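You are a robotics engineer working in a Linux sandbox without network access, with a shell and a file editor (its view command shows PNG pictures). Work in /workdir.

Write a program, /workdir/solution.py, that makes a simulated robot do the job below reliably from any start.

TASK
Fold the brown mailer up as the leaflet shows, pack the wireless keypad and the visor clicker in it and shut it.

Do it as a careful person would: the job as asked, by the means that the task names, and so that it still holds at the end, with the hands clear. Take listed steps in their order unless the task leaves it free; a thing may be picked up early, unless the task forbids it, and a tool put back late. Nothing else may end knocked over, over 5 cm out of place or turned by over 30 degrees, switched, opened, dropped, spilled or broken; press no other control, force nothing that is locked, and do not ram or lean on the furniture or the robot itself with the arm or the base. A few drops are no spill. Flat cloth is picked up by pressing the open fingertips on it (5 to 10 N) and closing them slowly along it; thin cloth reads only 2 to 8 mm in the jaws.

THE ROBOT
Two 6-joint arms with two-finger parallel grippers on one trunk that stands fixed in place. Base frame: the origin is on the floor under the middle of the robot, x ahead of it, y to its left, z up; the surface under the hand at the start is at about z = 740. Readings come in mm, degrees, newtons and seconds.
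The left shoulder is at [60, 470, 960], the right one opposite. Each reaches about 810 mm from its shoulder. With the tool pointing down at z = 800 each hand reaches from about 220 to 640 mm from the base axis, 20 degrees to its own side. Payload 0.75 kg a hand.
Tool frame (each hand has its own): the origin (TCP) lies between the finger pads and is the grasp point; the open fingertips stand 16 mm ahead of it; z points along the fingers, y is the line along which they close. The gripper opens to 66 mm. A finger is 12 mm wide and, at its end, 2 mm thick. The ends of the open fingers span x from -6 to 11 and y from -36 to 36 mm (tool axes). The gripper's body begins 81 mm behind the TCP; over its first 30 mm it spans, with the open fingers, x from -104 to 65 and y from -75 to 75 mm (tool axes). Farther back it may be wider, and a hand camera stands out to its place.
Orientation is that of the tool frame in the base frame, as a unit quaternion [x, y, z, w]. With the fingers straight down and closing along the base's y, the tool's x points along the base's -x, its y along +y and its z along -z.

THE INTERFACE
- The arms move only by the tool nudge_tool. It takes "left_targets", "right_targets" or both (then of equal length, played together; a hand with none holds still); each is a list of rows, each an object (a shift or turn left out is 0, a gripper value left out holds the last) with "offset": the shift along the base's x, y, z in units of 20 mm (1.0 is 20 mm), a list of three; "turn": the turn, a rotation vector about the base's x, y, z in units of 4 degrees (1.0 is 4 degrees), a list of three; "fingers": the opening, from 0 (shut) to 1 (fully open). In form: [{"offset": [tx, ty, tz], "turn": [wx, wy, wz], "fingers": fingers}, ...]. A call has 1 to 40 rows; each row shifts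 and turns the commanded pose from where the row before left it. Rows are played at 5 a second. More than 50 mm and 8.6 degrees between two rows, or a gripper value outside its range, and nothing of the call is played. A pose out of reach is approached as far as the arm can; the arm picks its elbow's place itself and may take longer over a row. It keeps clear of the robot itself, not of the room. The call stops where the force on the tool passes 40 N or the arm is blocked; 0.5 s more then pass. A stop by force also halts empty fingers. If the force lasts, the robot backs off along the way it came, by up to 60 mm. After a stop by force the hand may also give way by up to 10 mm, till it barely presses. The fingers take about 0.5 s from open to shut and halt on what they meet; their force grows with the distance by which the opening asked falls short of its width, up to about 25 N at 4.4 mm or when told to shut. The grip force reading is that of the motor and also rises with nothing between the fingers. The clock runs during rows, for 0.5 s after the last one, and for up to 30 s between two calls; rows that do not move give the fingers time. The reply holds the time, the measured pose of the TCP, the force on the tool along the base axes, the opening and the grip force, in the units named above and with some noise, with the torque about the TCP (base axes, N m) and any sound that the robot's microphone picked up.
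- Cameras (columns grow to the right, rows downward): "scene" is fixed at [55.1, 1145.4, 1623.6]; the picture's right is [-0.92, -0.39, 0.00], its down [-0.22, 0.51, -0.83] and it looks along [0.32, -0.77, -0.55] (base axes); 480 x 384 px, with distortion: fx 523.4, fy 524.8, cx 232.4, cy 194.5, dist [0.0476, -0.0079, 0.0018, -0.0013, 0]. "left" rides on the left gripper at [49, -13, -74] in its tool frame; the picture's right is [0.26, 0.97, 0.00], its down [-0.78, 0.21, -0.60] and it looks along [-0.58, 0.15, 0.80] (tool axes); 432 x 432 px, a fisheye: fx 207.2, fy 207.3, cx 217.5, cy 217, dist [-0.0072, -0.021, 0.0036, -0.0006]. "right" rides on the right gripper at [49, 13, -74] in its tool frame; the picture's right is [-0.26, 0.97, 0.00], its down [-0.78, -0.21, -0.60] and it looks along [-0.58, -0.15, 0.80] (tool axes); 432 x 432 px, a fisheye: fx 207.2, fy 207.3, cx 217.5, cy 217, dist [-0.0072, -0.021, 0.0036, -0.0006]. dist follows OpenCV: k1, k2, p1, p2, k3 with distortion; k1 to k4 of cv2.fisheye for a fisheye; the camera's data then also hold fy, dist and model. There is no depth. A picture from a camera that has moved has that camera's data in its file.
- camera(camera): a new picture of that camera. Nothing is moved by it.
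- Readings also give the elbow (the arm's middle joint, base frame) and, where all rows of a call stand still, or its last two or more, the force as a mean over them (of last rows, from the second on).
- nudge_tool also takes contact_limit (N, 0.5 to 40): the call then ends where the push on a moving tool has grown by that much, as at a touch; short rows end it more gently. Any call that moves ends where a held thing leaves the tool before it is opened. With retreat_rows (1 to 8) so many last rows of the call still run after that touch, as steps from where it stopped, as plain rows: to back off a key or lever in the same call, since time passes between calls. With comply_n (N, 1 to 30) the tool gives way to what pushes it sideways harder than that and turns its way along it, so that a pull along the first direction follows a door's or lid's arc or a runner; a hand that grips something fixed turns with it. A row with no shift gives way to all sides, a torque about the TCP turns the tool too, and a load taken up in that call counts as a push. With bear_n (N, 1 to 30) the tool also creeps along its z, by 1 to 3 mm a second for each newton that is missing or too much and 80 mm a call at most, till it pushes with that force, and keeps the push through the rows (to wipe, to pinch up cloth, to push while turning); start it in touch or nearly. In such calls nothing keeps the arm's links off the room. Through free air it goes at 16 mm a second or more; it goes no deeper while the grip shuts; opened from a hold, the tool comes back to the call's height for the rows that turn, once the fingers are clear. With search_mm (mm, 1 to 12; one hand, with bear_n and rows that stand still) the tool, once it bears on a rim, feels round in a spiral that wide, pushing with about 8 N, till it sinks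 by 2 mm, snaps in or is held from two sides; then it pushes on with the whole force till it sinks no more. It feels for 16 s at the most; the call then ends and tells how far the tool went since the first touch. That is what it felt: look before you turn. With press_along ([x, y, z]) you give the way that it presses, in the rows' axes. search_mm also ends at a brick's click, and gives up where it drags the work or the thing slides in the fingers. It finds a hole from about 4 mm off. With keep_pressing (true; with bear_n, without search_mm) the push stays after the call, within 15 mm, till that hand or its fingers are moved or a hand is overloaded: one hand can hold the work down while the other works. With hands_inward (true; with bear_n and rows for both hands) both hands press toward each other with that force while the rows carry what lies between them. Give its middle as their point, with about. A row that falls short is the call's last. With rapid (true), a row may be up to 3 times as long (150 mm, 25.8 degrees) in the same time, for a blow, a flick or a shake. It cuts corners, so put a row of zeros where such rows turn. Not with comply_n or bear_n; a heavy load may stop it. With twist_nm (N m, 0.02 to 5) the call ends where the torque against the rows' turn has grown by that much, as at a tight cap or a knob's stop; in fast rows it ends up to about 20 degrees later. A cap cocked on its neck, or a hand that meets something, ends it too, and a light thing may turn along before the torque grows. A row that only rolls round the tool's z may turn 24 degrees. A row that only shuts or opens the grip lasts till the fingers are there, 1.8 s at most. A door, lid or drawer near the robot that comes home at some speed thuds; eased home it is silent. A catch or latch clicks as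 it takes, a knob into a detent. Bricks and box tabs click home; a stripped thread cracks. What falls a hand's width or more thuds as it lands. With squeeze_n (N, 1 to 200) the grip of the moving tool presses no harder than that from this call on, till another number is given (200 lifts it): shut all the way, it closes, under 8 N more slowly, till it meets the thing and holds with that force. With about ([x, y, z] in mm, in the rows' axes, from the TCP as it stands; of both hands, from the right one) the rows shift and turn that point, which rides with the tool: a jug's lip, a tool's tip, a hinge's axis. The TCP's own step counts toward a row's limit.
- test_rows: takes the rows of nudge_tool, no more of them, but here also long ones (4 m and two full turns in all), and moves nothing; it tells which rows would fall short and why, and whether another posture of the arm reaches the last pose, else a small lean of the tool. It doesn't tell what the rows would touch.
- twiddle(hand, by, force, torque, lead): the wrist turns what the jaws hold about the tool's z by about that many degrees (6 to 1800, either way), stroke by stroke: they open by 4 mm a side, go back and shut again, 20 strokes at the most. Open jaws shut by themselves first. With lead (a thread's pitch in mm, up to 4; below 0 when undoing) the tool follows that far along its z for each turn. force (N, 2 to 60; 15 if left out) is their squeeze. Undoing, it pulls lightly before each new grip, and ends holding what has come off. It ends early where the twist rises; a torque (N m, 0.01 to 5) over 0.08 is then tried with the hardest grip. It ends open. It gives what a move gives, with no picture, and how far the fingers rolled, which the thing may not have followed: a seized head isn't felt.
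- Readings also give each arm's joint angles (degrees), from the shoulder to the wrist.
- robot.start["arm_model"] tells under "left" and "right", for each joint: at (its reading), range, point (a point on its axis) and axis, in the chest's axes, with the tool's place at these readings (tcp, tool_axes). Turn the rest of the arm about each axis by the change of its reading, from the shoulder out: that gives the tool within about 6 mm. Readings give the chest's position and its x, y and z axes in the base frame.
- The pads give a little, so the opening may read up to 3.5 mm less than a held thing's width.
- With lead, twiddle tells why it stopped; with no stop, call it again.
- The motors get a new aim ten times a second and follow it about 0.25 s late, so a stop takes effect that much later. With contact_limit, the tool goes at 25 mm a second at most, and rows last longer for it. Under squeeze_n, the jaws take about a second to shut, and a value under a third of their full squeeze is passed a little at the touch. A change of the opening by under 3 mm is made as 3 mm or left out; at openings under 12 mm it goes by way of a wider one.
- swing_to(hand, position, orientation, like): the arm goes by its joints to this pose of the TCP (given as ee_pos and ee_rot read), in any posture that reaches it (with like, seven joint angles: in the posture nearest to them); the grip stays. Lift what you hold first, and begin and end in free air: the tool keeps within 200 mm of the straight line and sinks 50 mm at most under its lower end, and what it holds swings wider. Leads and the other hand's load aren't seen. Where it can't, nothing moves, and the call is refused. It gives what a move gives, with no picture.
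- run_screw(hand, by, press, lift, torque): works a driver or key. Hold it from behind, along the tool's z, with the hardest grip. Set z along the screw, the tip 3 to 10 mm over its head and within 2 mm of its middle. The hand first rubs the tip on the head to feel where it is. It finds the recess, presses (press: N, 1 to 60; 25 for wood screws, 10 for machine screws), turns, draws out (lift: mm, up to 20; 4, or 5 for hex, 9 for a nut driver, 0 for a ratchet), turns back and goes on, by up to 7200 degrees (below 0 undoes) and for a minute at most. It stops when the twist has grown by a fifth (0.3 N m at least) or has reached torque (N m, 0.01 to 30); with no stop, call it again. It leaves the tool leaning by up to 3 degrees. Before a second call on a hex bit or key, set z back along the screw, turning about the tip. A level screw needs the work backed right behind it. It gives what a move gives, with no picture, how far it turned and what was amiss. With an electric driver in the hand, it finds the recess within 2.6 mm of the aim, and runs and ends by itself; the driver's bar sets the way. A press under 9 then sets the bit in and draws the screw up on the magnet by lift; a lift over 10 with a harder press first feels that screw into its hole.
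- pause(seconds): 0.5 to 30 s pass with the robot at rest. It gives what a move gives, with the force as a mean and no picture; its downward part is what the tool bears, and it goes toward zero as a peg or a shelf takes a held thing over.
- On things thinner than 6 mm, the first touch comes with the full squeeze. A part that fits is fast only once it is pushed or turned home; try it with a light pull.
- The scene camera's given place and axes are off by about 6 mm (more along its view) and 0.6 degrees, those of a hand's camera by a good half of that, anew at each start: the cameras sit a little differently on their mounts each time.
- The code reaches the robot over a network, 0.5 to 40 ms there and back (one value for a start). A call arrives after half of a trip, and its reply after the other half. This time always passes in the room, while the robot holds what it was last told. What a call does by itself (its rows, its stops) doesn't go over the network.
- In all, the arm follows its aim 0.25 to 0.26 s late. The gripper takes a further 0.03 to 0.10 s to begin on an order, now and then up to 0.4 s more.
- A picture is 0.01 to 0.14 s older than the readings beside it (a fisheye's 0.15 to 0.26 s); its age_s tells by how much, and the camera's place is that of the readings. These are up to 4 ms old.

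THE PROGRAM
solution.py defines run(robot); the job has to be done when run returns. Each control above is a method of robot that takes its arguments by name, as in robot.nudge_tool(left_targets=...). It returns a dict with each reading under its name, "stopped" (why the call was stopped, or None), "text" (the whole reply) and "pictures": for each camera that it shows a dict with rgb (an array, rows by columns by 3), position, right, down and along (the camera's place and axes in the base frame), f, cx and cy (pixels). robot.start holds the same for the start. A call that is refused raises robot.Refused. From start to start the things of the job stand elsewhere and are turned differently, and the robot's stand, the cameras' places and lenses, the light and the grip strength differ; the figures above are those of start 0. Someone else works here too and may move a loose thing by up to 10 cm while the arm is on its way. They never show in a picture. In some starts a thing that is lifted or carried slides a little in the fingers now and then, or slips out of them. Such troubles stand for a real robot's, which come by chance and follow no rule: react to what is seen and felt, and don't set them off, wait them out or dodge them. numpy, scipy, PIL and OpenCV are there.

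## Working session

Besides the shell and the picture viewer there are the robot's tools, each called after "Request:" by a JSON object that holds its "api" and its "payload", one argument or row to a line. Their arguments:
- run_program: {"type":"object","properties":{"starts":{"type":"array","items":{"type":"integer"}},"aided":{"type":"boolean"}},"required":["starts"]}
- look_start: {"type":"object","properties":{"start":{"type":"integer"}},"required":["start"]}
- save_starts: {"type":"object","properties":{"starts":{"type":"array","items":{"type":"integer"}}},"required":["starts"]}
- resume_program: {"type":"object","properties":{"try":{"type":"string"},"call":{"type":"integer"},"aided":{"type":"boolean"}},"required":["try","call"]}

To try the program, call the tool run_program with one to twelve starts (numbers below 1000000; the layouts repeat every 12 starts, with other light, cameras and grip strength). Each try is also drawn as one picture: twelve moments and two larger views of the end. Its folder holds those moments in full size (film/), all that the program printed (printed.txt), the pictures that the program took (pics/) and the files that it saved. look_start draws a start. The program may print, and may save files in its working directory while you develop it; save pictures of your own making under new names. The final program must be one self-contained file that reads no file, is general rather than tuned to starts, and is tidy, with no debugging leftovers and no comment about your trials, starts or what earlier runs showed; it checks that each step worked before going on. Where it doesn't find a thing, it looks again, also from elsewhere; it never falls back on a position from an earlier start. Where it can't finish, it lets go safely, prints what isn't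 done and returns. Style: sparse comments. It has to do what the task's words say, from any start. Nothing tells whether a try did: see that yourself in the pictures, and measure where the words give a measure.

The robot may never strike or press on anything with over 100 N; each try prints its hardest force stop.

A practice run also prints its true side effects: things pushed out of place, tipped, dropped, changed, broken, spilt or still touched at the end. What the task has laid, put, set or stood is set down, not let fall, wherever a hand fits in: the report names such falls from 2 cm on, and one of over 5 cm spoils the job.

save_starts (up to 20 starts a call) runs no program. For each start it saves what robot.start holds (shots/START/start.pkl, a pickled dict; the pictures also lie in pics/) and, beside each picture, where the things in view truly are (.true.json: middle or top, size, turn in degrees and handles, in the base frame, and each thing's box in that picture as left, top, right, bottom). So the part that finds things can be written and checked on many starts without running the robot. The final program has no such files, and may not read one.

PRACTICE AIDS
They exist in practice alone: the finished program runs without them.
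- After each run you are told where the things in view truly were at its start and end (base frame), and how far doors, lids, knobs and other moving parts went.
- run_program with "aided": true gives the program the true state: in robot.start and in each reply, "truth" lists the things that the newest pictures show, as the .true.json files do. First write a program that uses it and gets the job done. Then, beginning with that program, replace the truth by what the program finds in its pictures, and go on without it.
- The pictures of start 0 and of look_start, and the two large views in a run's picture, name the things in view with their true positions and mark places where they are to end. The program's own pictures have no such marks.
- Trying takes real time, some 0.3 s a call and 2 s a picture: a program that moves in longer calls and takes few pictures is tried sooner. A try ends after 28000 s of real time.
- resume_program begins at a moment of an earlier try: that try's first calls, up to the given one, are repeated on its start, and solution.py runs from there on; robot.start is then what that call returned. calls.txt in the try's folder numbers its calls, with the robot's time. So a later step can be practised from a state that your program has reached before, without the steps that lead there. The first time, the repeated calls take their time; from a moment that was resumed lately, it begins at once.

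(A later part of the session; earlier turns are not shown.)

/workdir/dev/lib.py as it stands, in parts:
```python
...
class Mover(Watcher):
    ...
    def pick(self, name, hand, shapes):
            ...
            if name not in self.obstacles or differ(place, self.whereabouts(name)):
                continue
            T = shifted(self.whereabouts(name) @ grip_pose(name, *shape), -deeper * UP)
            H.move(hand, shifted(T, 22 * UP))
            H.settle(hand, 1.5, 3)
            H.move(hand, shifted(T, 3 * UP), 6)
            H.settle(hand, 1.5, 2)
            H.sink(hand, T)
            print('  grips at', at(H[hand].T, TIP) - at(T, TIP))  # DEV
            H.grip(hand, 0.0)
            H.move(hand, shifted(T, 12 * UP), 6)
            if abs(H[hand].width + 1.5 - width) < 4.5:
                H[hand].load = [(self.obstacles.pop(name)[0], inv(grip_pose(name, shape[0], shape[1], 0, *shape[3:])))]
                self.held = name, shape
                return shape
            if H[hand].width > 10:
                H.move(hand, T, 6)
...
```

```bash
cd /workdir; cp -r src /tmp/src_089; sed -n '/^spot/p;/MARK 5/,$p' runs/089_start298/log.txt | cut -c1-230 | head -90; grep -h "grips at" runs/089_*/log.txt | tr -d '\n' | sed 's/grips at//g'
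```

```text
spot [390. -34.] -91.0
MARK 5 call 559 t 931 cpu 71
  hook z -0.8 in -0.3 up -14.0 3.6
[571] hooked: Rinner=3 Rtop=8 | r tip [145.   -3.8  81.4] aim [149.1  -0.   82.1] F [-0.1  0.1 -4.4] w 65.9
[576] lift:  | saw Router=3 Rtop=3 Rinner=2 0.73  
  hook z -0.4 in -2.9 up -16.2 3.6
[590] hooked: Rinner=14 Router=22 Rtop=24 | r tip [144.1  -4.5  79.3] aim [147.1  -0.   80.9] F [ 1.1  0.6 -5.4] w 65.9
[595] lift: Rinner=5 Router=4 Rtop=9 | saw Router=6 Rtop=5 Rinner=3 0.74  
[616] raise_side: Rinner=6 Router=48 Rtop=11 | saw Router=48 Rtop=2 Rinner=18 0.74  
[624] curl: front=85 Rbe=86 Rinner=15 Router=83 Rtop=66 | r tip [82.7 -4.3 69. ] aim [83.5 -0.  63.1] F [-5.8  1.   9. ] w 0.0
[639] curl_side: Rbe=83 Rinner=6 Router=50 Rtop=39 | saw Router=49 Rtop=16 Rinner=35 back=63 front=84 0.78 OFF Rinner=35/6 Rtop=16/39 
[656] hold_upright: box=401,-33,-92 back=92 Lbe=79 lid=0 Rbe=88 | saw back=92 Lbe=78 0.68 OFF Rinner=35/6 
[660] hold_upright: box=402,-33,-92 back=89 Lbe=78 Rbe=86 | saw back=91 Lbe=76 0.64 OFF Rinner=36/6 
[664] hold_upright: back=85 Lbe=77 Rbe=83 | saw back=86 Lbe=75 0.66 OFF Rinner=36/6 
[677] u5: box=404,-26,-92 back=89 Lbe=76 Rbe=89 Rfe=89 Rinner=76 Router=87 Rtop=71 | r tip [68.5 -7.9 27.7] aim [72.2 -8.  25. ] F [ 2.6 -1.9  2.6] w 38.2
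  [678] ODD stopped in row 7 (right hand): the held thing left the tool; the commanded pose is now the measured one
[683] close: box=403,-36,-92 Lbe=64 Rbe=90 Rfe=90 Rinner=111 Router=90 Rtop=69 | r tip [89.9 -9.  22.3] aim [85.5 -8.  26.2] F [-5.5  3.7 -1.5] w 8.6
[688] S10: box=403,-37,-92 Lbe=66 Rinner=108 Rtop=72 | r tip [90.4 -9.6 13.3] aim [89.9 -9.  16.2] F [-3.6  3.  13.7] w 9.4
[696] S15: box=402,-36,-92 back=83 Rinner=109 Rtop=71 | r tip [89.4 -9.4  9.7] aim [89.9 -9.  11.6] F [ 7.6 -4.7 20.4] w 9.4
[702] S200:  | r tip [89.  -9.5  9.8] aim [89.9 -9.  11.6] F [-7.1  7.4  8.6] w 8.6
[714] side_wall: Rtop=69 | saw Router=91 Rtop=71 Rinner=119 0.67  
Trying to roll the right side wall in: the right side wall does not lock
   ^ at 714 ['side_wall']
[717] failed:  | r tip [222.2 -44.6 211.5] aim [221.5 -45.3 211.9] F [-2.2  7.1 -0.3] w 65.9
[723] recover:  | saw Router=91 Rtop=62 Rinner=128 back=83 0.64 OFF Rinner=128/109 
[732] recover:  | saw Router=91 Rtop=76 Rinner=114 back=82 0.73  
[749] hold_upright: TILT 1 box=406,-36,-94 back=92 Lbe=67 Louter=1 Rbe=88 Rfe=88 | saw back=90 Lbe=74 0.56 OFF Rfe=72/88 
[753] hold_upright: box=408,-36,-94 Lbe=63 | saw back=92 Lbe=72 0.56 OFF Rbe=74/88 Rfe=71/88 
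[757] hold_upright: box=408,-35,-95 back=90 Lbe=62 Rbe=86 | saw back=90 Lbe=67 0.57 OFF Rbe=73/86 Rfe=70/88 
[766] u5: box=410,-27,-92 back=81 Lbe=66 Louter=0 Rbe=89 Rfe=89 Rinner=105 Router=88 Rtop=43 | r tip [67.8 -6.8 28.3] aim [72.2 -8.  25. ] F [ 1.2 -0.8  2.6] w 37.4
[770] close: box=409,-37,-93 Rbe=90 Rfe=90 Rinner=121 Router=90 Rtop=58 | r tip [87.8 -9.6 22. ] aim [85.5 -8.  26.2] F [-8.   4.2 -0.2] w 8.6
[775] S10: box=409,-38,-94 Rinner=119 Rtop=61 | r tip [88.3 -8.9 15.8] aim [87.8 -9.6 16. ] F [ 2.6 -1.2 14. ] w 9.4
[783] S15: box=409,-37,-94 Rinner=118 | r tip [87.7 -8.5 12.6] aim [87.8 -9.6 11.5] F [ 6.2 -2.7 19.2] w 9.0
[789] S200: back=82 | r tip [87.7 -8.4 12.6] aim [87.8 -9.6 11.5] F [ 6.6 -1.7 20.8] w 8.6
[800] side_wall: box=413,-59,-91 back=75 Linner=1 Ltop=1 Rbe=83 Rfe=88 Rinner=71 Router=86 Rtop=28 | saw Router=51 Rtop=35 Rinner=64 0.71 OFF Rfe=69/88 
Trying to roll the right side wall in: the right side wall does not lock
   ^ at 800 ['side_wall']
[803] failed:  | r tip [199.6 -60.1 209.8] aim [199.7 -61.4 211.8] F [-2.6  6.6 -0.3] w 65.5
[809] recover:  | saw Router=50 Rtop=43 Rinner=55 back=76 0.67 OFF Rinner=55/71 Rtop=43/28 
[818] recover: Router=51 | saw Router=50 Rtop=37 Rinner=63 back=75 0.77 OFF Rfe=68/88 
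The mailer stays where it is: the hands cannot slide the mailer
[833] hold_upright: box=414,-59,-93 back=91 Lbe=62 Rbe=87 | saw back=92 Lbe=69 0.66 OFF Rbe=73/87 Rfe=67/88 
[837] hold_upright: box=414,-58,-93 back=87 Lbe=59 Rbe=84 | saw back=89 Lbe=65 0.63 OFF Rfe=67/88 
[848] u5: box=415,-21,-92 back=74 front=84 Lbe=69 Rbe=80 Rfe=82 Rinner=64 Router=53 Rtop=25 | r tip [71.4 -8.7 25.1] aim [72.2 -8.  25. ] F [ 3.7 -2.6  2.9] w 37.8
[852] close: box=415,-38,-93 front=80 Lfe=74 Rfe=83 Rinner=45 Router=64 Rtop=22 | r tip [83.  -9.3 26.9] aim [85.5 -8.  26.2] F [-9.1  4.  -0.6] w 27.0
[862] side_wall: back=73 front=81 Rinner=57 Router=51 | saw Router=50 Rtop=33 Rinner=46 0.64 OFF Rfe=67/83 
Trying to roll the right side wall in: the right side wall does not lock
   ^ at 862 ['side_wall']
[865] failed:  | r tip [246.1 -45.7 210.5] aim [245.5 -46.  211.9] F [-2.   7.  -0.1] w 65.9
[871] recover: box=415,-38,-92 Lfe=73 | saw Router=50 Rtop=36 Rinner=41 back=74 0.66 OFF Rfe=67/83 
[879] recover:  | saw Router=50 Rtop=29 Rinner=51 back=73 0.76 OFF Rfe=66/83 
The mailer stays where it is: the hands cannot slide the mailer
[893] hold_upright: box=415,-38,-94 back=92 Lbe=65 Rbe=88 | saw back=91 Lbe=70 0.63 OFF Rbe=75/88 Rfe=65/83 
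[897] hold_upright: box=416,-38,-94 back=86 Rbe=83 | saw back=87 Lbe=70 0.60 OFF Rfe=65/83 
[908] u5: TILT 4 box=425,20,-96 back=73 front=85 Lbe=66 Lfe=71 Rfe=60 Rinner=80 Router=12 Rtop=33 | r tip [70.7 -6.2 26.2] aim [72.2 -8.  25. ] F [ 4.7 -2.3  2.8] w 36.7
[912] close: box=412,26,-93 back=72 front=82 Rfe=69 Rinner=49 Router=16 Rtop=37 | r tip [87.5 -9.  22.3] aim [85.5 -8.  26.2] F [-6.8  3.9 -0.5] w 3.2
[917] S10: box=410,26,-93 Rinner=61 Router=1 Rtop=40 | r tip [ 91.  -11.7   6.4] aim [87.5 -9.  16.2] F [-1.9  1.5  3.4] w 4.0
[925] S15: box=409,30,-92 Rinner=64 Rtop=33 | r tip [ 88.  -10.9   6.9] aim [87.5 -9.  11.6] F [ 1.   0.7 -0.1] w 2.9
[931] S200: box=408,29,-92 | r tip [ 89.5 -12.    7. ] aim [87.5 -9.  11.6] F [-1.   0.8  0.7] w 2.5
[942] side_wall: box=410,33,-93 back=71 Rinner=62 Router=16 Rtop=24 | saw Router=13 Rtop=36 Rinner=53 0.69  
Trying to roll the right side wall in: the right side wall does not lock
   ^ at 942 ['side_wall']
[945] failed:  | r tip [294.7 -37.9 209.5] aim [294.5 -38.8 211.9] F [-2.5  6.8 -0.4] w 65.5
[951] recover:  | saw Router=13 Rtop=39 Rinner=51 back=73 0.63  
[960] recover:  | saw Router=13 Rtop=37 Rinner=53 back=72 0.73 OFF Rtop=37/24 
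The mailer stays where it is: the hands cannot slide the mailer
[974] hold_middle: box=411,32,-93 | saw  0.72  
[990] raise_side: Rbe=82 | saw Router=14 Rtop=40 Rinner=51 0.72  
[1005] raise_side: box=411,31,-93 Ltop=0 | saw Router=13 Rtop=43 Rinner=48 0.71  
[1021] raise_side: Lbe=67 Rinner=63 Router=17 | saw Router=13 Rtop=43 Rinner=48 0.71  
Trying to roll the right side wall in: the right side wall does not stay up
   ^ at 1021 ['side_wall']
[1024] failed:  | r tip [225.3 -41.5 210.8] aim [226.  -41.9 211.9] F [-3.7  6.4 -0.5] w 65.9
[1030] recover:  | saw Router=13 Rtop=43 Rinner=49 back=72 0.69  
[1038] recover:  | saw Router=14 Rtop=39 Rinner=52 back=72 0.74 OFF Rtop=39/24 
The mailer stays where it is: the hands cannot slide the mailer
[1054] hold_middle:  | saw  0.72  
[1069] raise_side: box=412,31,-93 Router=18 | saw Router=14 Rtop=50 Rinner=42 0.72  
[1088] raise_side: Linner=0 | saw Router=14 Rtop=49 Rinner=44 0.71  
[1106] raise_side: box=412,30,-93 | saw Router=13 Rtop=49 Rinner=43 0.72  
Trying to roll the right side wall in: the right side wall does not stay up
   ^ at 1106 ['side_wall']
[1109] failed:  | r tip [224.7 -42.2 210.4] aim [225.5 -42.2 211.9] F [-4.2  6.2 -0.6] w 65.9
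FAILED step 6 roll the right side wall in at call 1109 t 1835
   [-0.9 -0.5 -1.9]   [ 1.5 -0.1 -1.2]   [2.5 0.7 1.5]   [0.5 2.2 1.4]   [ 2.7 -1.2  1. ]   [1.  0.3 0.6]   [ 1.  -0.9 -1. ]   [ 1.5  0.9 -0.9]   [ 0.7 -0.1 -0.5]   [ 1.1 -0.2 -1. ]   [ 0.7 -0.  -0.1]   [2.9 0.5 1.5]   [2.2 1.4 1.1]   [ 0.5  0.  -0.2]   [1.9 1.1 0.3]   [ 1.2  0.2 -1.2]   [ 2.  -0.9  1. ]   [ 0.2 -0.6 -0.2]   [ 0.4  0.1 -0.6]   [ 1.2  0.6 -0.3]   [ 0.3 -0.1  0.2]   [-1.2 -1.  -1.2]   [ 0.6  0.7 -0.4]   [ 1.1 -0.3 -0.4]   [-0.9  0.1 -1.8]   [-1.   0.2 -0. ]   [ 1.6  0.  -0. ]   [ 0.5 -0.7 -1.1]   [-0.4  0.1 -1.9]   [-0.   0.4  0.4]   [1.5 0.6 0.2]   [ 1.8 -1.6 -0.7]   [ 0.6  0.2 -1. ]   [-0.2 -1.5 -1.9]   [-0.  -0.3 -0.7]   [ 1.9 -0.1 -1.2]   [ 1.9 -0.4  0.6]
```

```bash
cd /workdir; cat src/l_fold.py
```

```text
# ------------------------------------------------------ folding the walls

CREEP = 8  # seconds for which a crease is held so that it keeps more of its bend


class Builder(Mover):
    """Steps two to five of the leaflet."""

    def __init__(self, hands):
        super().__init__(hands)
        self.bending, self.done, self.strokes = (), set(), Counter()
        self.clicks = {}  # how many had been heard before each side wall was rolled

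    def wait(self, seconds):
        self.hands.wait(seconds)

    def stays(self, name, good, least):
        """Whether a crease keeps enough of its bend; less will do once it has had three strokes."""
        return self.angle(name) >= (good if self.strokes[self.named(name)] < 3 else least)

    def begin(self, hand, *creases):
        """Notes which creases a hand is about to bend, and brings the mailer back if it has drifted."""
        self.employ(hand)
        self.bending = [self.named(name) for name in creases]
        for _ in range(2):
            if self.astray(self.spot) and self.angle("lid") < 13:
                self.park(*HANDS)
                try:
                    self.move_to(self.spot)
                except Trouble as trouble:
                    print("The mailer stays where it is:", trouble)
                    break
        self.employ(hand)

    def move_to(self, target):
        """Slides the mailer, by a finished side wall if it has one."""
        H = self.hands
        if not self.locked:
            self.slide([between(self.M, target, t) for t in np.linspace(0, 1, 17)])
            return self.see()

        def grip(tilt, slant):
            return tip_at(np.array([85.0, -12, 44]), rot(1, tilt) @ rot(0, slant) @ lean(0, 180, -90))

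        hand = min(self.locked, key=lambda h: SIDE[h] * self.M[1, 3])
        self.employ(hand)
        T = grip(*self.choose(hand, stances((0,), (12, 20, 28)), lambda *s: [(grip(*s), {})], 40.0))
        self.reach(hand, shifted(T, 30 * UP), 15 * UP, 40.0)
        self.go(hand, [T])
        if 6 < H.grip(hand, 0.0) < 16:
            H.joint_path(hand, [target @ inv(self.M) @ self.placed(T)])
            self.M = target
            self.go(hand, [shifted(T, 2 * UP), T])
            H.settle(hand, 1.5, 2)
        H.grip(hand, 40.0)
        self.go(hand, [shifted(T, 55 * UP)])
        self.see()

    def lift(self, stroke, creases, high):
        """Hooks a flap up till it stays off the table. Returns whether it does."""
        for lowest in (-4, 1, -0.5, 2):  # a finger that has sunk beside the table may catch on its edge
            self.hook(*stroke, lowest)
            self.see(*creases)
            if high():
                return True
            if self.astray(self.spot, 14, 4.5):
                raise Trouble("the mailer has slipped")
        return False

    def back_wall(self):
        H, hand, creases = self.hands, "right", ("back", "right back ear")
        self.begin(hand, *creases)
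        if not self.stays("back", 70, 60):
            self.hold(55, -30, 43, 89, 38)
            self.see()
            if self.angle("back") < 5.5 and not self.lift(BACK_HOOK, creases, lambda: self.angle("back") > 5.5):
                raise Trouble("the back wall does not lift")
            self.strokes["back"] += 1
            first = max(self.angle("back") - 20, 0)
            T, z = fork_pose(first, 66, 146, 44), 0.0
            self.reach(hand, shifted(T, 0 if first else 9 * UP), (25, 0, 0) if first else 40 * UP, 66.0)
            if not first:
                H.touch(hand)
                z = max(self.fingertip(hand, -UP)[2], -3) + 1.5
            self.go(hand, [shifted(T, (z + 1) * UP)] + [shifted(fork_pose(first, 66, x, 44), z * UP) for x in (140, 72)], 5)
            for low, high, opening in ((first + 10, 70, 66), (70, 112, 9), (112, 130, 30)):
                H[hand].opening, angles = opening, np.linspace(low, high, 7)
                self.go(hand, [fork_pose(a, opening) for a in angles], 8, [arc_point(0, (0, 1, 0), a + 90, a / 18) for a in angles])
            self.wait(CREEP)
            T = fork_pose(75, 30)
            self.go(hand, [fork_pose(a, 30) for a in (115, 100, 85)] + [T, shifted(T, (0, 12, 0)), shifted(T, (80, 15, 35))])
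            self.angles["back"] = 73.0
            self.see(*creases)
            self.let_go(self.holder)
        if not self.stays("back", 70, 60):
            raise Trouble("the back wall does not stay up")

    def front_wall(self):
        hand, crease, way, stance = "right", (60, -HALF_Y, 0), (0, -1, 0), (-11, -90)
        creases = "front", "left front ear", "right front ear"
        self.begin(hand, *creases)
        if self.angle("front") < 14:
            self.hold(-50, -8, 43, -9, 228)
            self.see()
            if not self.lift(FRONT_HOOK, ["front"], lambda: self.angle("front") > 14):
                raise Trouble("the front wall does not lift")
            self.let_go(self.holder)

        def opening(angle):
            return float(np.interp(angle, (100, 130), (66, 30)))

        def shove(angle):
            return shove_pose(crease, way, stance, angle, WALL, min(16, angle / 2.5), 14, opening(angle))

        if not self.stays("front", 88, 76):
            self.begin(hand, *creases)
            self.hold(-15, 33, 30, 37, 140)
            self.see("front")
            self.strokes["front"] += 1
            forth, back = np.linspace(max(self.angle("front"), 20), 160, 22), np.arange(160, 69, -10)
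            self.reach(hand, shifted(shove(forth[0]), (0, -9, 0)), 30 * UP, 66.0)
            self.go(hand, [shove(a) for a in forth], 8, [arc_point(0, way, a + 90, min(a / 20, 6)) for a in forth],
                    [opening(a) for a in forth])
            self.wait(CREEP)
            self.go(hand, [shove(a) for a in back] + [hook_pose(crease, way, stance, 75, 85, pitch=15)], 8, None,
                    [opening(a) for a in back] + [66])
            self.angles.update(zip(creases, (95.0, -40.0, -40.0)))
            self.park(*HANDS)
            self.see(*creases, "back")
        if not self.stays("front", 88, 76):
            raise Trouble("the front wall does not stay up")

    def ear(self, name):
        hand, now = self.worker, self.mirrored(self.angles)

        def push(angle, *change):
            return ear_pose({**now, name: angle}, name, change)

        def face(angle):
            return unfold(np.eye(4), {**now, name: angle})[name][:3, 2]

        def plan(*change):
            return ([(shifted(push(first, *change), back - 7 * face(first)), {})]
                    + [(push(a, *change), {name: a}) for a in (first, 50, 100, 142)])

        first = self.angle(name)
        back = np.array([18, 0, 28]) - 3 * face(first)
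        change = self.choose(hand, stances((0, -8, -16, 8, -24), (0, -10, 10), (0, -20, 20, -45)), plan, 0.0, [name], 1.0)
        self.reach(hand, shifted(push(first, *change), -7 * face(first)), back)
        angles = np.linspace(first, 142, 18)
        self.go(hand, [push(a, *change) for a in angles], 8, [face(a) * max(a, 0) / 45 for a in angles])
        self.wait(CREEP)
        self.go(hand, [push(a, *change) for a in np.linspace(142, 65, 8)] + [shifted(push(65, *change), (25, 0, 25))])
        self.angles[self.named(name)] = 84.0
        self.see(*EARS, name.split()[1])

    def ears(self, hand):
        self.park(*HANDS)
        self.begin(hand, *EARS, "back", "front")
        for name in EARS:
            if self.angle(name) < 78:
                self.hold_middle()
                self.ear(name)
            if self.angle(name) < 70:
                raise Trouble(f"the {self.named(name)} does not stay in")

    def hold_middle(self):
        if not self.hands[self.holder].holding:
            self.hold(*((-23, -9, 11, 53, 143) if self.locked else (-18, -15, 24, 0, 177)), 20)
            self.see()

    def hold_wall(self):
        self.bear(self.holder, tip_at(np.array([-76.0, 0, 66]), lean(45, 0, -90)), 12, (-10, 0, 15))

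    @property
    def side(self):
        return [self.angle(name) for name in SIDE_CREASES]

    def curl_stance(self, rows, r):
        def plan(*stance):
            return [(curl_pose(*row, r, *stance), side_angles(row)) for row in rows]

        return self.choose(self.worker, stances((0, 10, -10), (90, -90)), plan, 0.0, SIDE_CREASES, 1.0)

    def raise_side(self):
        """Lifts the side's flap and bends it up at its foot."""
        hand = self.worker
        if edge_height(self.side) < 14 and not self.lift(SIDE_HOOK, SIDE_CREASES, lambda: edge_height(self.side) > 14):
            raise Trouble(f"the {hand} side wall does not lift")
        first = np.interp(edge_height(self.side), [edge_height(row) for row in RAISE[:3]], (0, 1, 2))
        rows = [row_at(RAISE, u) for u in np.linspace(first + 0.2, 4, 16)]
        stance = self.curl_stance(rows[::5], None)
        T = curl_pose(*self.side, 30, None, *stance)
        self.reach(hand, shifted(T, (9, 0, -2)), (12, 0, 30))
        self.go(hand, [T] + [curl_pose(*row, None, *stance) for row in rows], 6)
        self.wait(4)
        poses = [curl_pose(*row_at(RAISE, u), None, *stance) for u in np.linspace(4, 1.7, 8)]
        self.go(hand, poses + [shifted(poses[-1], (25, 0, 0))])
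        self.angles.update(self.mirrored(side_angles((48, 4, 15))))
        self.see(*SIDE_CREASES, closely=True)

    def curl_side(self):
        """Bends the narrow top of the side wall, which would else stay straight."""
        H, hand = self.hands, self.worker
        stance = self.curl_stance(CURL, 15)
        self.reach(hand, shifted(curl_pose(*self.side, 48, 15, *stance), -6 * inner_face(self.side)), (45, 0, 10))
        rows = [row_at(CURL, u) for u in np.linspace(np.clip((self.side[0] - 50) / 40, 0.1, 1), 4, 17)]
        forces = [inner_face(row) * (4 if i < 4 else 9) for i, row in enumerate(rows)]
        self.go(hand, [curl_pose(*row, 15, *stance) for row in rows], 4, forces)
        self.snap('curl')  # DEV
        self.wait(CREEP)
        T = self.planned(H[hand].target)
        self.go(hand, [shifted(T, (12, 0, 12)), shifted(T, (60, 0, 25))], 5)
        self.angles.update(self.mirrored(side_angles((50, 34, 12))))
        self.done.add(hand + " top")
        self.park(*HANDS)
        self.see(*SIDE_CREASES, "back", "front", closely=True)

    def hold_upright(self):
        """Holds the mailer by its far back ear, which also pulls the back wall upright."""
        H, hand, R, first = self.hands, self.holder, lean(58, 15, 0), self.angle("back")
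        T = ear_press_pose(first, R)
        self.reach(hand, shifted(T, 6 * UP), (-10, 0, 25))
        H.touch(hand)
        sunk = (at(self.planned(H[hand].T), TIP) - at(T, TIP))[2] * UP
        poses = [shifted(ear_press_pose(a, R), sunk) for a in np.linspace(first, 82.5, 8)]
        self.go(hand, poses, 4, [-f * UP for f in np.linspace(6, 12, 8)])
        self.angles.update(self.mirrored({"back": 85.5, "left back ear": 70.0}))
        for _ in range(4):
            self.see("back", "left back ear")
            if 83 < self.angle("back") < 90:
                break
            self.pull_ear(np.clip(86.5 - self.angle("back"), -4, 5))
        if self.angle("back") < 79:
            raise Trouble("the back wall does not come upright")

    def pull_ear(self, degrees):
        """Moves the hand on the ear on round the back wall's crease."""
        T = self.planned(self.hands[self.holder].target)
        self.go(self.holder, [shifted(T, np.cross((np.radians(degrees), 0, 0), at(T, TIP) - (0, HALF_Y, 0)))], 4, [-12 * UP])

    def roll_side(self):
        """Rolls the inner wall over the ears and brings it against the outer one."""
        hand, (rise, top, inner) = self.worker, self.side
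        if top + inner < 85:
            first = min(np.interp(sum(self.side) + 15, ROLL[:, :3].sum(1), np.arange(len(ROLL))), 1.9)
            steps = [roll_pose(*self.side, 14, 40)] + [roll_pose(*row_at(ROLL, u)) for u in np.linspace(first, 5, 18)[1:]]
            back = -28 * inner_face(self.side) + 15 * UP
        else:  # a wall that has sprung back is first pushed upright from outside
            steps = [(shove_pose((HALF_X, -8, 0), (1, 0, 0), (12, -90), a, WALL + 6, 12 + (90 - a) / 7, 12), 66.0)
                     for a in np.linspace(rise - 9, 92, 8)]
            steps += [roll_pose(*row) for row in np.linspace((90, top, inner - 8, 12, -3), ROLL[-1], 7)]
            back = -50 * steps[0][0][:3, 2]
            if not self.locked:
                self.pull_ear(9)
        poses, openings = zip(*steps)
        self.reach(hand, shifted(poses[0], 0.3 * back), 0.7 * back, openings[0])
        self.go(hand, poses, 6, None, openings)
        self.angles.update(self.mirrored(side_angles((90, 72, 108))))
        if not self.locked and top + inner < 85:
            self.pull_ear(7.5)  # the near back ear must be well down for the wall to close over it
        self.wait(CREEP)
        self.snap('u5')  # DEV
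        T, wide, openings = poses[-1], openings[-1], np.linspace(openings[-1], 11, 7)[1:]
        out = T[:3, 1] * np.sign(T[0, 1])
        self.go(hand, [shifted(T, out * (wide - o) / 2) for o in openings], 3, [-4 * UP] * 6, openings)

    def seat_side(self, clicks):
        """Pinches the wall flat and strokes it downward till its tabs click into their slots."""
        H, hand = self.hands, self.worker
        for _ in range(3):
            width = H.grip(hand, 0.0)
            self.snap('close')  # DEV
            if not 11.5 < width < 25:
                break
            H.grip(hand, width + 7)
            T = self.planned(H[hand].T)
            self.go(hand, [shifted(T, (0, 0, max(18 - at(T, TIP)[2], -9)))], 3, [-3 * UP])
        T = self.planned(H[hand].T)
        for share, squeeze in ((0.4, 10), (0.7, 15), (0.7, 200)):
            if H.clicks == clicks and width < 25:
                if squeeze == 15 and not self.locked:
                    H.grip(hand, width + 7)
                    self.pull_ear(4)
                H.grip(hand, 0.0, squeeze_n=squeeze)
                self.go(hand, [shifted(T, share * (7 - at(T, TIP)[2]) * UP)], 3, [(-2, 0, -min(squeeze, 17))])
                self.wait(1)
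                self.snap(f'S{squeeze}')  # DEV
                H.press(hand, 0)
        H.grip(hand, min(width + 32, 66), squeeze_n=200)
        self.go(hand, [shifted(T, 70 * UP)])

    def pinch_side(self):
        """Takes a side wall that is rolled in already between the fingers."""
        T = tip_at(np.array([HALF_X - 4, -8, 30]), rot(0, 12) @ lean(0, 180, -90))
        if not self.locked:
            self.pull_ear(5)
        self.reach(self.worker, shifted(T, (-8, 0, 45)), 15 * UP, 66.0)
        self.go(self.worker, [shifted(T, (-8, 0, 0))])
        self.go(self.worker, [T], 2, None, [20.0])

    def side_wall(self, hand):
        H = self.hands
        if self.locked and self.angles[hand + " outer"] < 33:
            self.ears(hand)  # holding the mailer by an ear turns that out, where it would jam the wall
        self.begin(hand, *SIDE_CREASES, "back")
        if hand not in self.locked:
            for _ in range(3):
                if self.side[0] < 33:
                    self.hold_middle()
                    self.raise_side()
            if self.side[0] < 33:
                raise Trouble(f"the {hand} side wall does not stay up")
            if hand + " top" not in self.done:
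                if self.locked:
                    self.park(self.holder)
                self.hold_wall() if self.locked else self.hold_middle()
                self.curl_side()
            self.hold_wall() if self.locked else self.hold_upright()
            clicks = self.clicks.setdefault(hand, H.clicks)
            self.roll_side() if sum(self.side) < 225 else self.pinch_side()
            self.seat_side(clicks)
            if H.clicks > clicks:
                self.angles.update(self.mirrored(side_angles((90, 82, 98))))
            self.see(*SIDE_CREASES, closely=H.clicks == clicks, unsure=H.clicks == clicks)
            if H.clicks == clicks or self.side[0] < 66:
                raise Trouble(f"the {hand} side wall does not lock")
            self.locked += (hand,)
        self.bear(hand, tip_at(np.array([76.0, 0, 67]), lean(45, 180, 90)), 15, (10, 0, 15))
        H.press(hand, 27)
        self.wait(1)
        self.angles.update(self.mirrored({**side_angles((90, 93, 87)), **dict.fromkeys(EARS, 90.0), "back": 88.5, "front": 88.5}))
        self.park(*HANDS)
        self.see()
```

```bash
cd /workdir; cat dev/t25.py; timeout 200 python3 dev/t25.py 089_start298 660 733; for d in runs/089_start*; do echo $(basename $d); grep -E "hold_upright|u5:|close:|S1[05]:|S200|click" $d/log.txt | sed -n '1,7p' | cut -c1-170; done | grep -v "^$" | head -100
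```

```text
# t25.py RUN first last : sheet of all pictures between two calls
import sys;sys.path.insert(0,'/workdir/dev')
from vis import *
d='/workdir/runs/'+sys.argv[1];a,b=int(sys.argv[2]),int(sys.argv[3]);F=files(d)
sheet([(Image.open(F[n]+'.png').convert('RGB'),f'{n} '+F[n].split('_')[-1]) for n in sorted(F) if a<=n<=b][:12],int(sys.argv[4]) if len(sys.argv)>4 else 4,400)
089_start143
item clicker [348.8 332.4  40.4] 0.96
item clicker [350.4 332.1  41. ] 0.96
item clicker [350.5 332.4  41.2] 0.96
item clicker [350.5 332.3  41.3] 0.96
item clicker [350.5 332.1  41.1] 0.96
[499] hold_upright: box=379,-42,-91 back=88 Lbe=81 | saw back=89 Lbe=82 0.57 OFF Rinner=28/2 
[511] u5: box=379,-41,-92 back=91 front=86 Lbe=78 Rbe=90 Rfe=90 Rinner=48 Router=90 Rtop=99 | r tip [70.9 -8.  28. ] aim [72.2 -8.  25. ] F [ 2.8 -2.   3. ] w 39.2
089_start210
item clicker [439.4 372.7  82.1] 0.96
item clicker [439.4 372.9  81.9] 0.97
item clicker [439.1 372.7  82.1] 0.97
item clicker [439.1 372.9  82. ] 0.96
item clicker [439.4 372.7  81.9] 0.97
[554] hold_upright: back=88 Lbe=80 Rbe=85 | saw back=89 Lbe=81 0.77  
[567] u5: box=387,-25,-91 front=86 Lbe=77 Rbe=90 Rfe=90 Rinner=45 Router=90 Rtop=98 | r tip [70.6 -8.5 27.6] aim [72.2 -8.  25. ] F [ 2.3 -1.8  2.8] w 38.4
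089_start218
item clicker [703.7 197.4 -57. ] 0.9
item clicker [703.2 197.9 -57.6] 0.89
item clicker [703.5 198.1 -57.6] 0.9
item clicker [703.2 198.1 -57.9] 0.89
item clicker [703.7 198.1 -57.6] 0.9
item clicker [703.1 198.  -57.4] 0.89
[612] hold_upright: box=406,-28,-92 back=92 Lbe=82 Rbe=88 | saw back=92 Lbe=78 0.69 OFF Rinner=32/7 
089_start220
item clicker [476.2 340.4 -16.3] 0.96
item clicker [476.8 340.  -16.6] 0.95
item clicker [477.  340.2 -16.5] 0.95
item clicker [476.9 339.9 -16.4] 0.95
item clicker [476.9 340.1 -16.6] 0.96
[509] hold_upright: box=384,-26,-93 back=92 Lbe=78 Rbe=88 | saw back=92 Lbe=75 0.65 OFF Rinner=32/7 
[513] hold_upright: back=87 Lbe=76 Rbe=84 | saw back=88 Lbe=75 0.67 OFF Rinner=33/7 
089_start221
item clicker [ 452.5  427.1 -151.1] 0.94
item clicker [ 452.6  427.1 -151.6] 0.96
item clicker [ 452.7  427.3 -151.1] 0.96
item clicker [ 452.7  427.2 -151.3] 0.95
item clicker [ 453.   427.3 -151.5] 0.94
[492] hold_upright: box=394,-30,-92 back=89 Lbe=80 Rbe=86 | saw back=90 Lbe=81 0.69 OFF Rinner=33/7 
[503] u5: box=395,-28,-92 back=90 Lbe=75 Rbe=89 Rfe=89 Rinner=49 Router=89 Rtop=98 | r tip [69.5 -5.  26.9] aim [72.2 -8.  25. ] F [ 2.8 -1.6  3.4] w 36.1
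089_start223
item clicker [429.7 253.4 108. ] 0.92
item clicker [430.3 253.2 108.8] 0.93
item clicker [428.9 253.5 108.7] 0.96
aside clicker (434, 256, 60) (180, 0, 0)
item clicker [ 437.   254.8 -121.3] 0.96
item clicker [ 436.8  254.6 -121.1] 0.96
item clicker [ 436.9  254.9 -121.3] 0.96
089_start236
item clicker [470.  490.9  -9.8] 0.96
item clicker [470.2 491.   -9.7] 0.96
item clicker [470.3 490.8  -9.5] 0.96
item clicker [469.9 491.3  -9.1] 0.96
item clicker [470.4 491.5  -9.4] 0.96
[514] hold_upright: box=393,-15,-93 back=89 Lbe=80 Rbe=85 | saw back=89 Lbe=81 0.70  
[528] u5: box=395,-8,-94 back=88 front=86 Lbe=78 Lfe=84 Rbe=89 Rinner=52 Router=89 Rtop=96 | r tip [68.7 -6.  28.6] aim [72.2 -8.  25. ] F [ 3.6 -2.4  2.7] w 38.9
089_start247
item clicker [428.6 252.1 106.9] 0.91
item clicker [429.  253.5 108.7] 0.93
item clicker [428.2 253.8 109.3] 0.95
aside clicker (434, 256, 60) (180, 0, 0)
item clicker [ 436.6  256.7 -121.1] 0.97
item clicker [ 436.4  256.3 -120.9] 0.97
item clicker [ 436.5  256.4 -121.1] 0.97
089_start252
item clicker [ 427.2  338.6 -136.1] 0.91
item clicker [ 428.2  338.2 -137.4] 0.98
item clicker [ 428.3  338.5 -137.3] 0.98
item clicker [ 428.2  338.1 -137.2] 0.98
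item clicker [ 428.4  338.1 -137.5] 0.98
item clicker [ 428.   338.  -137.2] 0.98
[666] hold_upright: box=387,-28,-94 back=88 Rbe=85 | saw back=88 Lbe=85 0.70 OFF Rinner=28/4 
089_start278
item clicker [701.2 194.9 -58.5] 0.79
item clicker [701.9 197.1 -58.7] 0.83
item clicker [701.6 196.9 -58.6] 0.84
item clicker [701.7 197.3 -58.2] 0.85
item clicker [701.8 197.5 -58.5] 0.84
item clicker [701.2 197.2 -60. ] 0.82
[550] hold_upright: box=405,-33,-94 back=89 Lbe=81 Rbe=86 | saw back=88 Lbe=81 0.63  
089_start287
item clicker [349.6 333.2  40.5] 0.97
item clicker [350.1 333.1  40.9] 0.97
item clicker [350.  333.1  41. ] 0.97
item clicker [350.  333.1  40.9] 0.97
item clicker [350.1 333.5  41.2] 0.97
[507] hold_upright: box=380,-35,-93 back=88 Lbe=79 | saw back=89 Lbe=79 0.72 OFF Rinner=33/9 
[518] u5: box=381,-32,-93 back=90 Lbe=74 Lwing=2 Rbe=90 Rfe=90 Rinner=45 Router=90 Rtop=99 | r tip [68.8 -6.7 28.2] aim [72.2 -8.  25. ] F [ 2.8 -1.7  3.3] w 39.2
089_start298
item clicker [673.  208.1 -93.5] 0.86
item clicker [674.4 209.3 -95.7] 0.88
item clicker [674.5 209.2 -95.4] 0.88
item clicker [674.5 209.4 -95.5] 0.88
item clicker [674.4 209.3 -95.6] 0.89
item clicker [674.2 209.7 -95.9] 0.89
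item clicker [674.3 209.6 -95.6] 0.89
```

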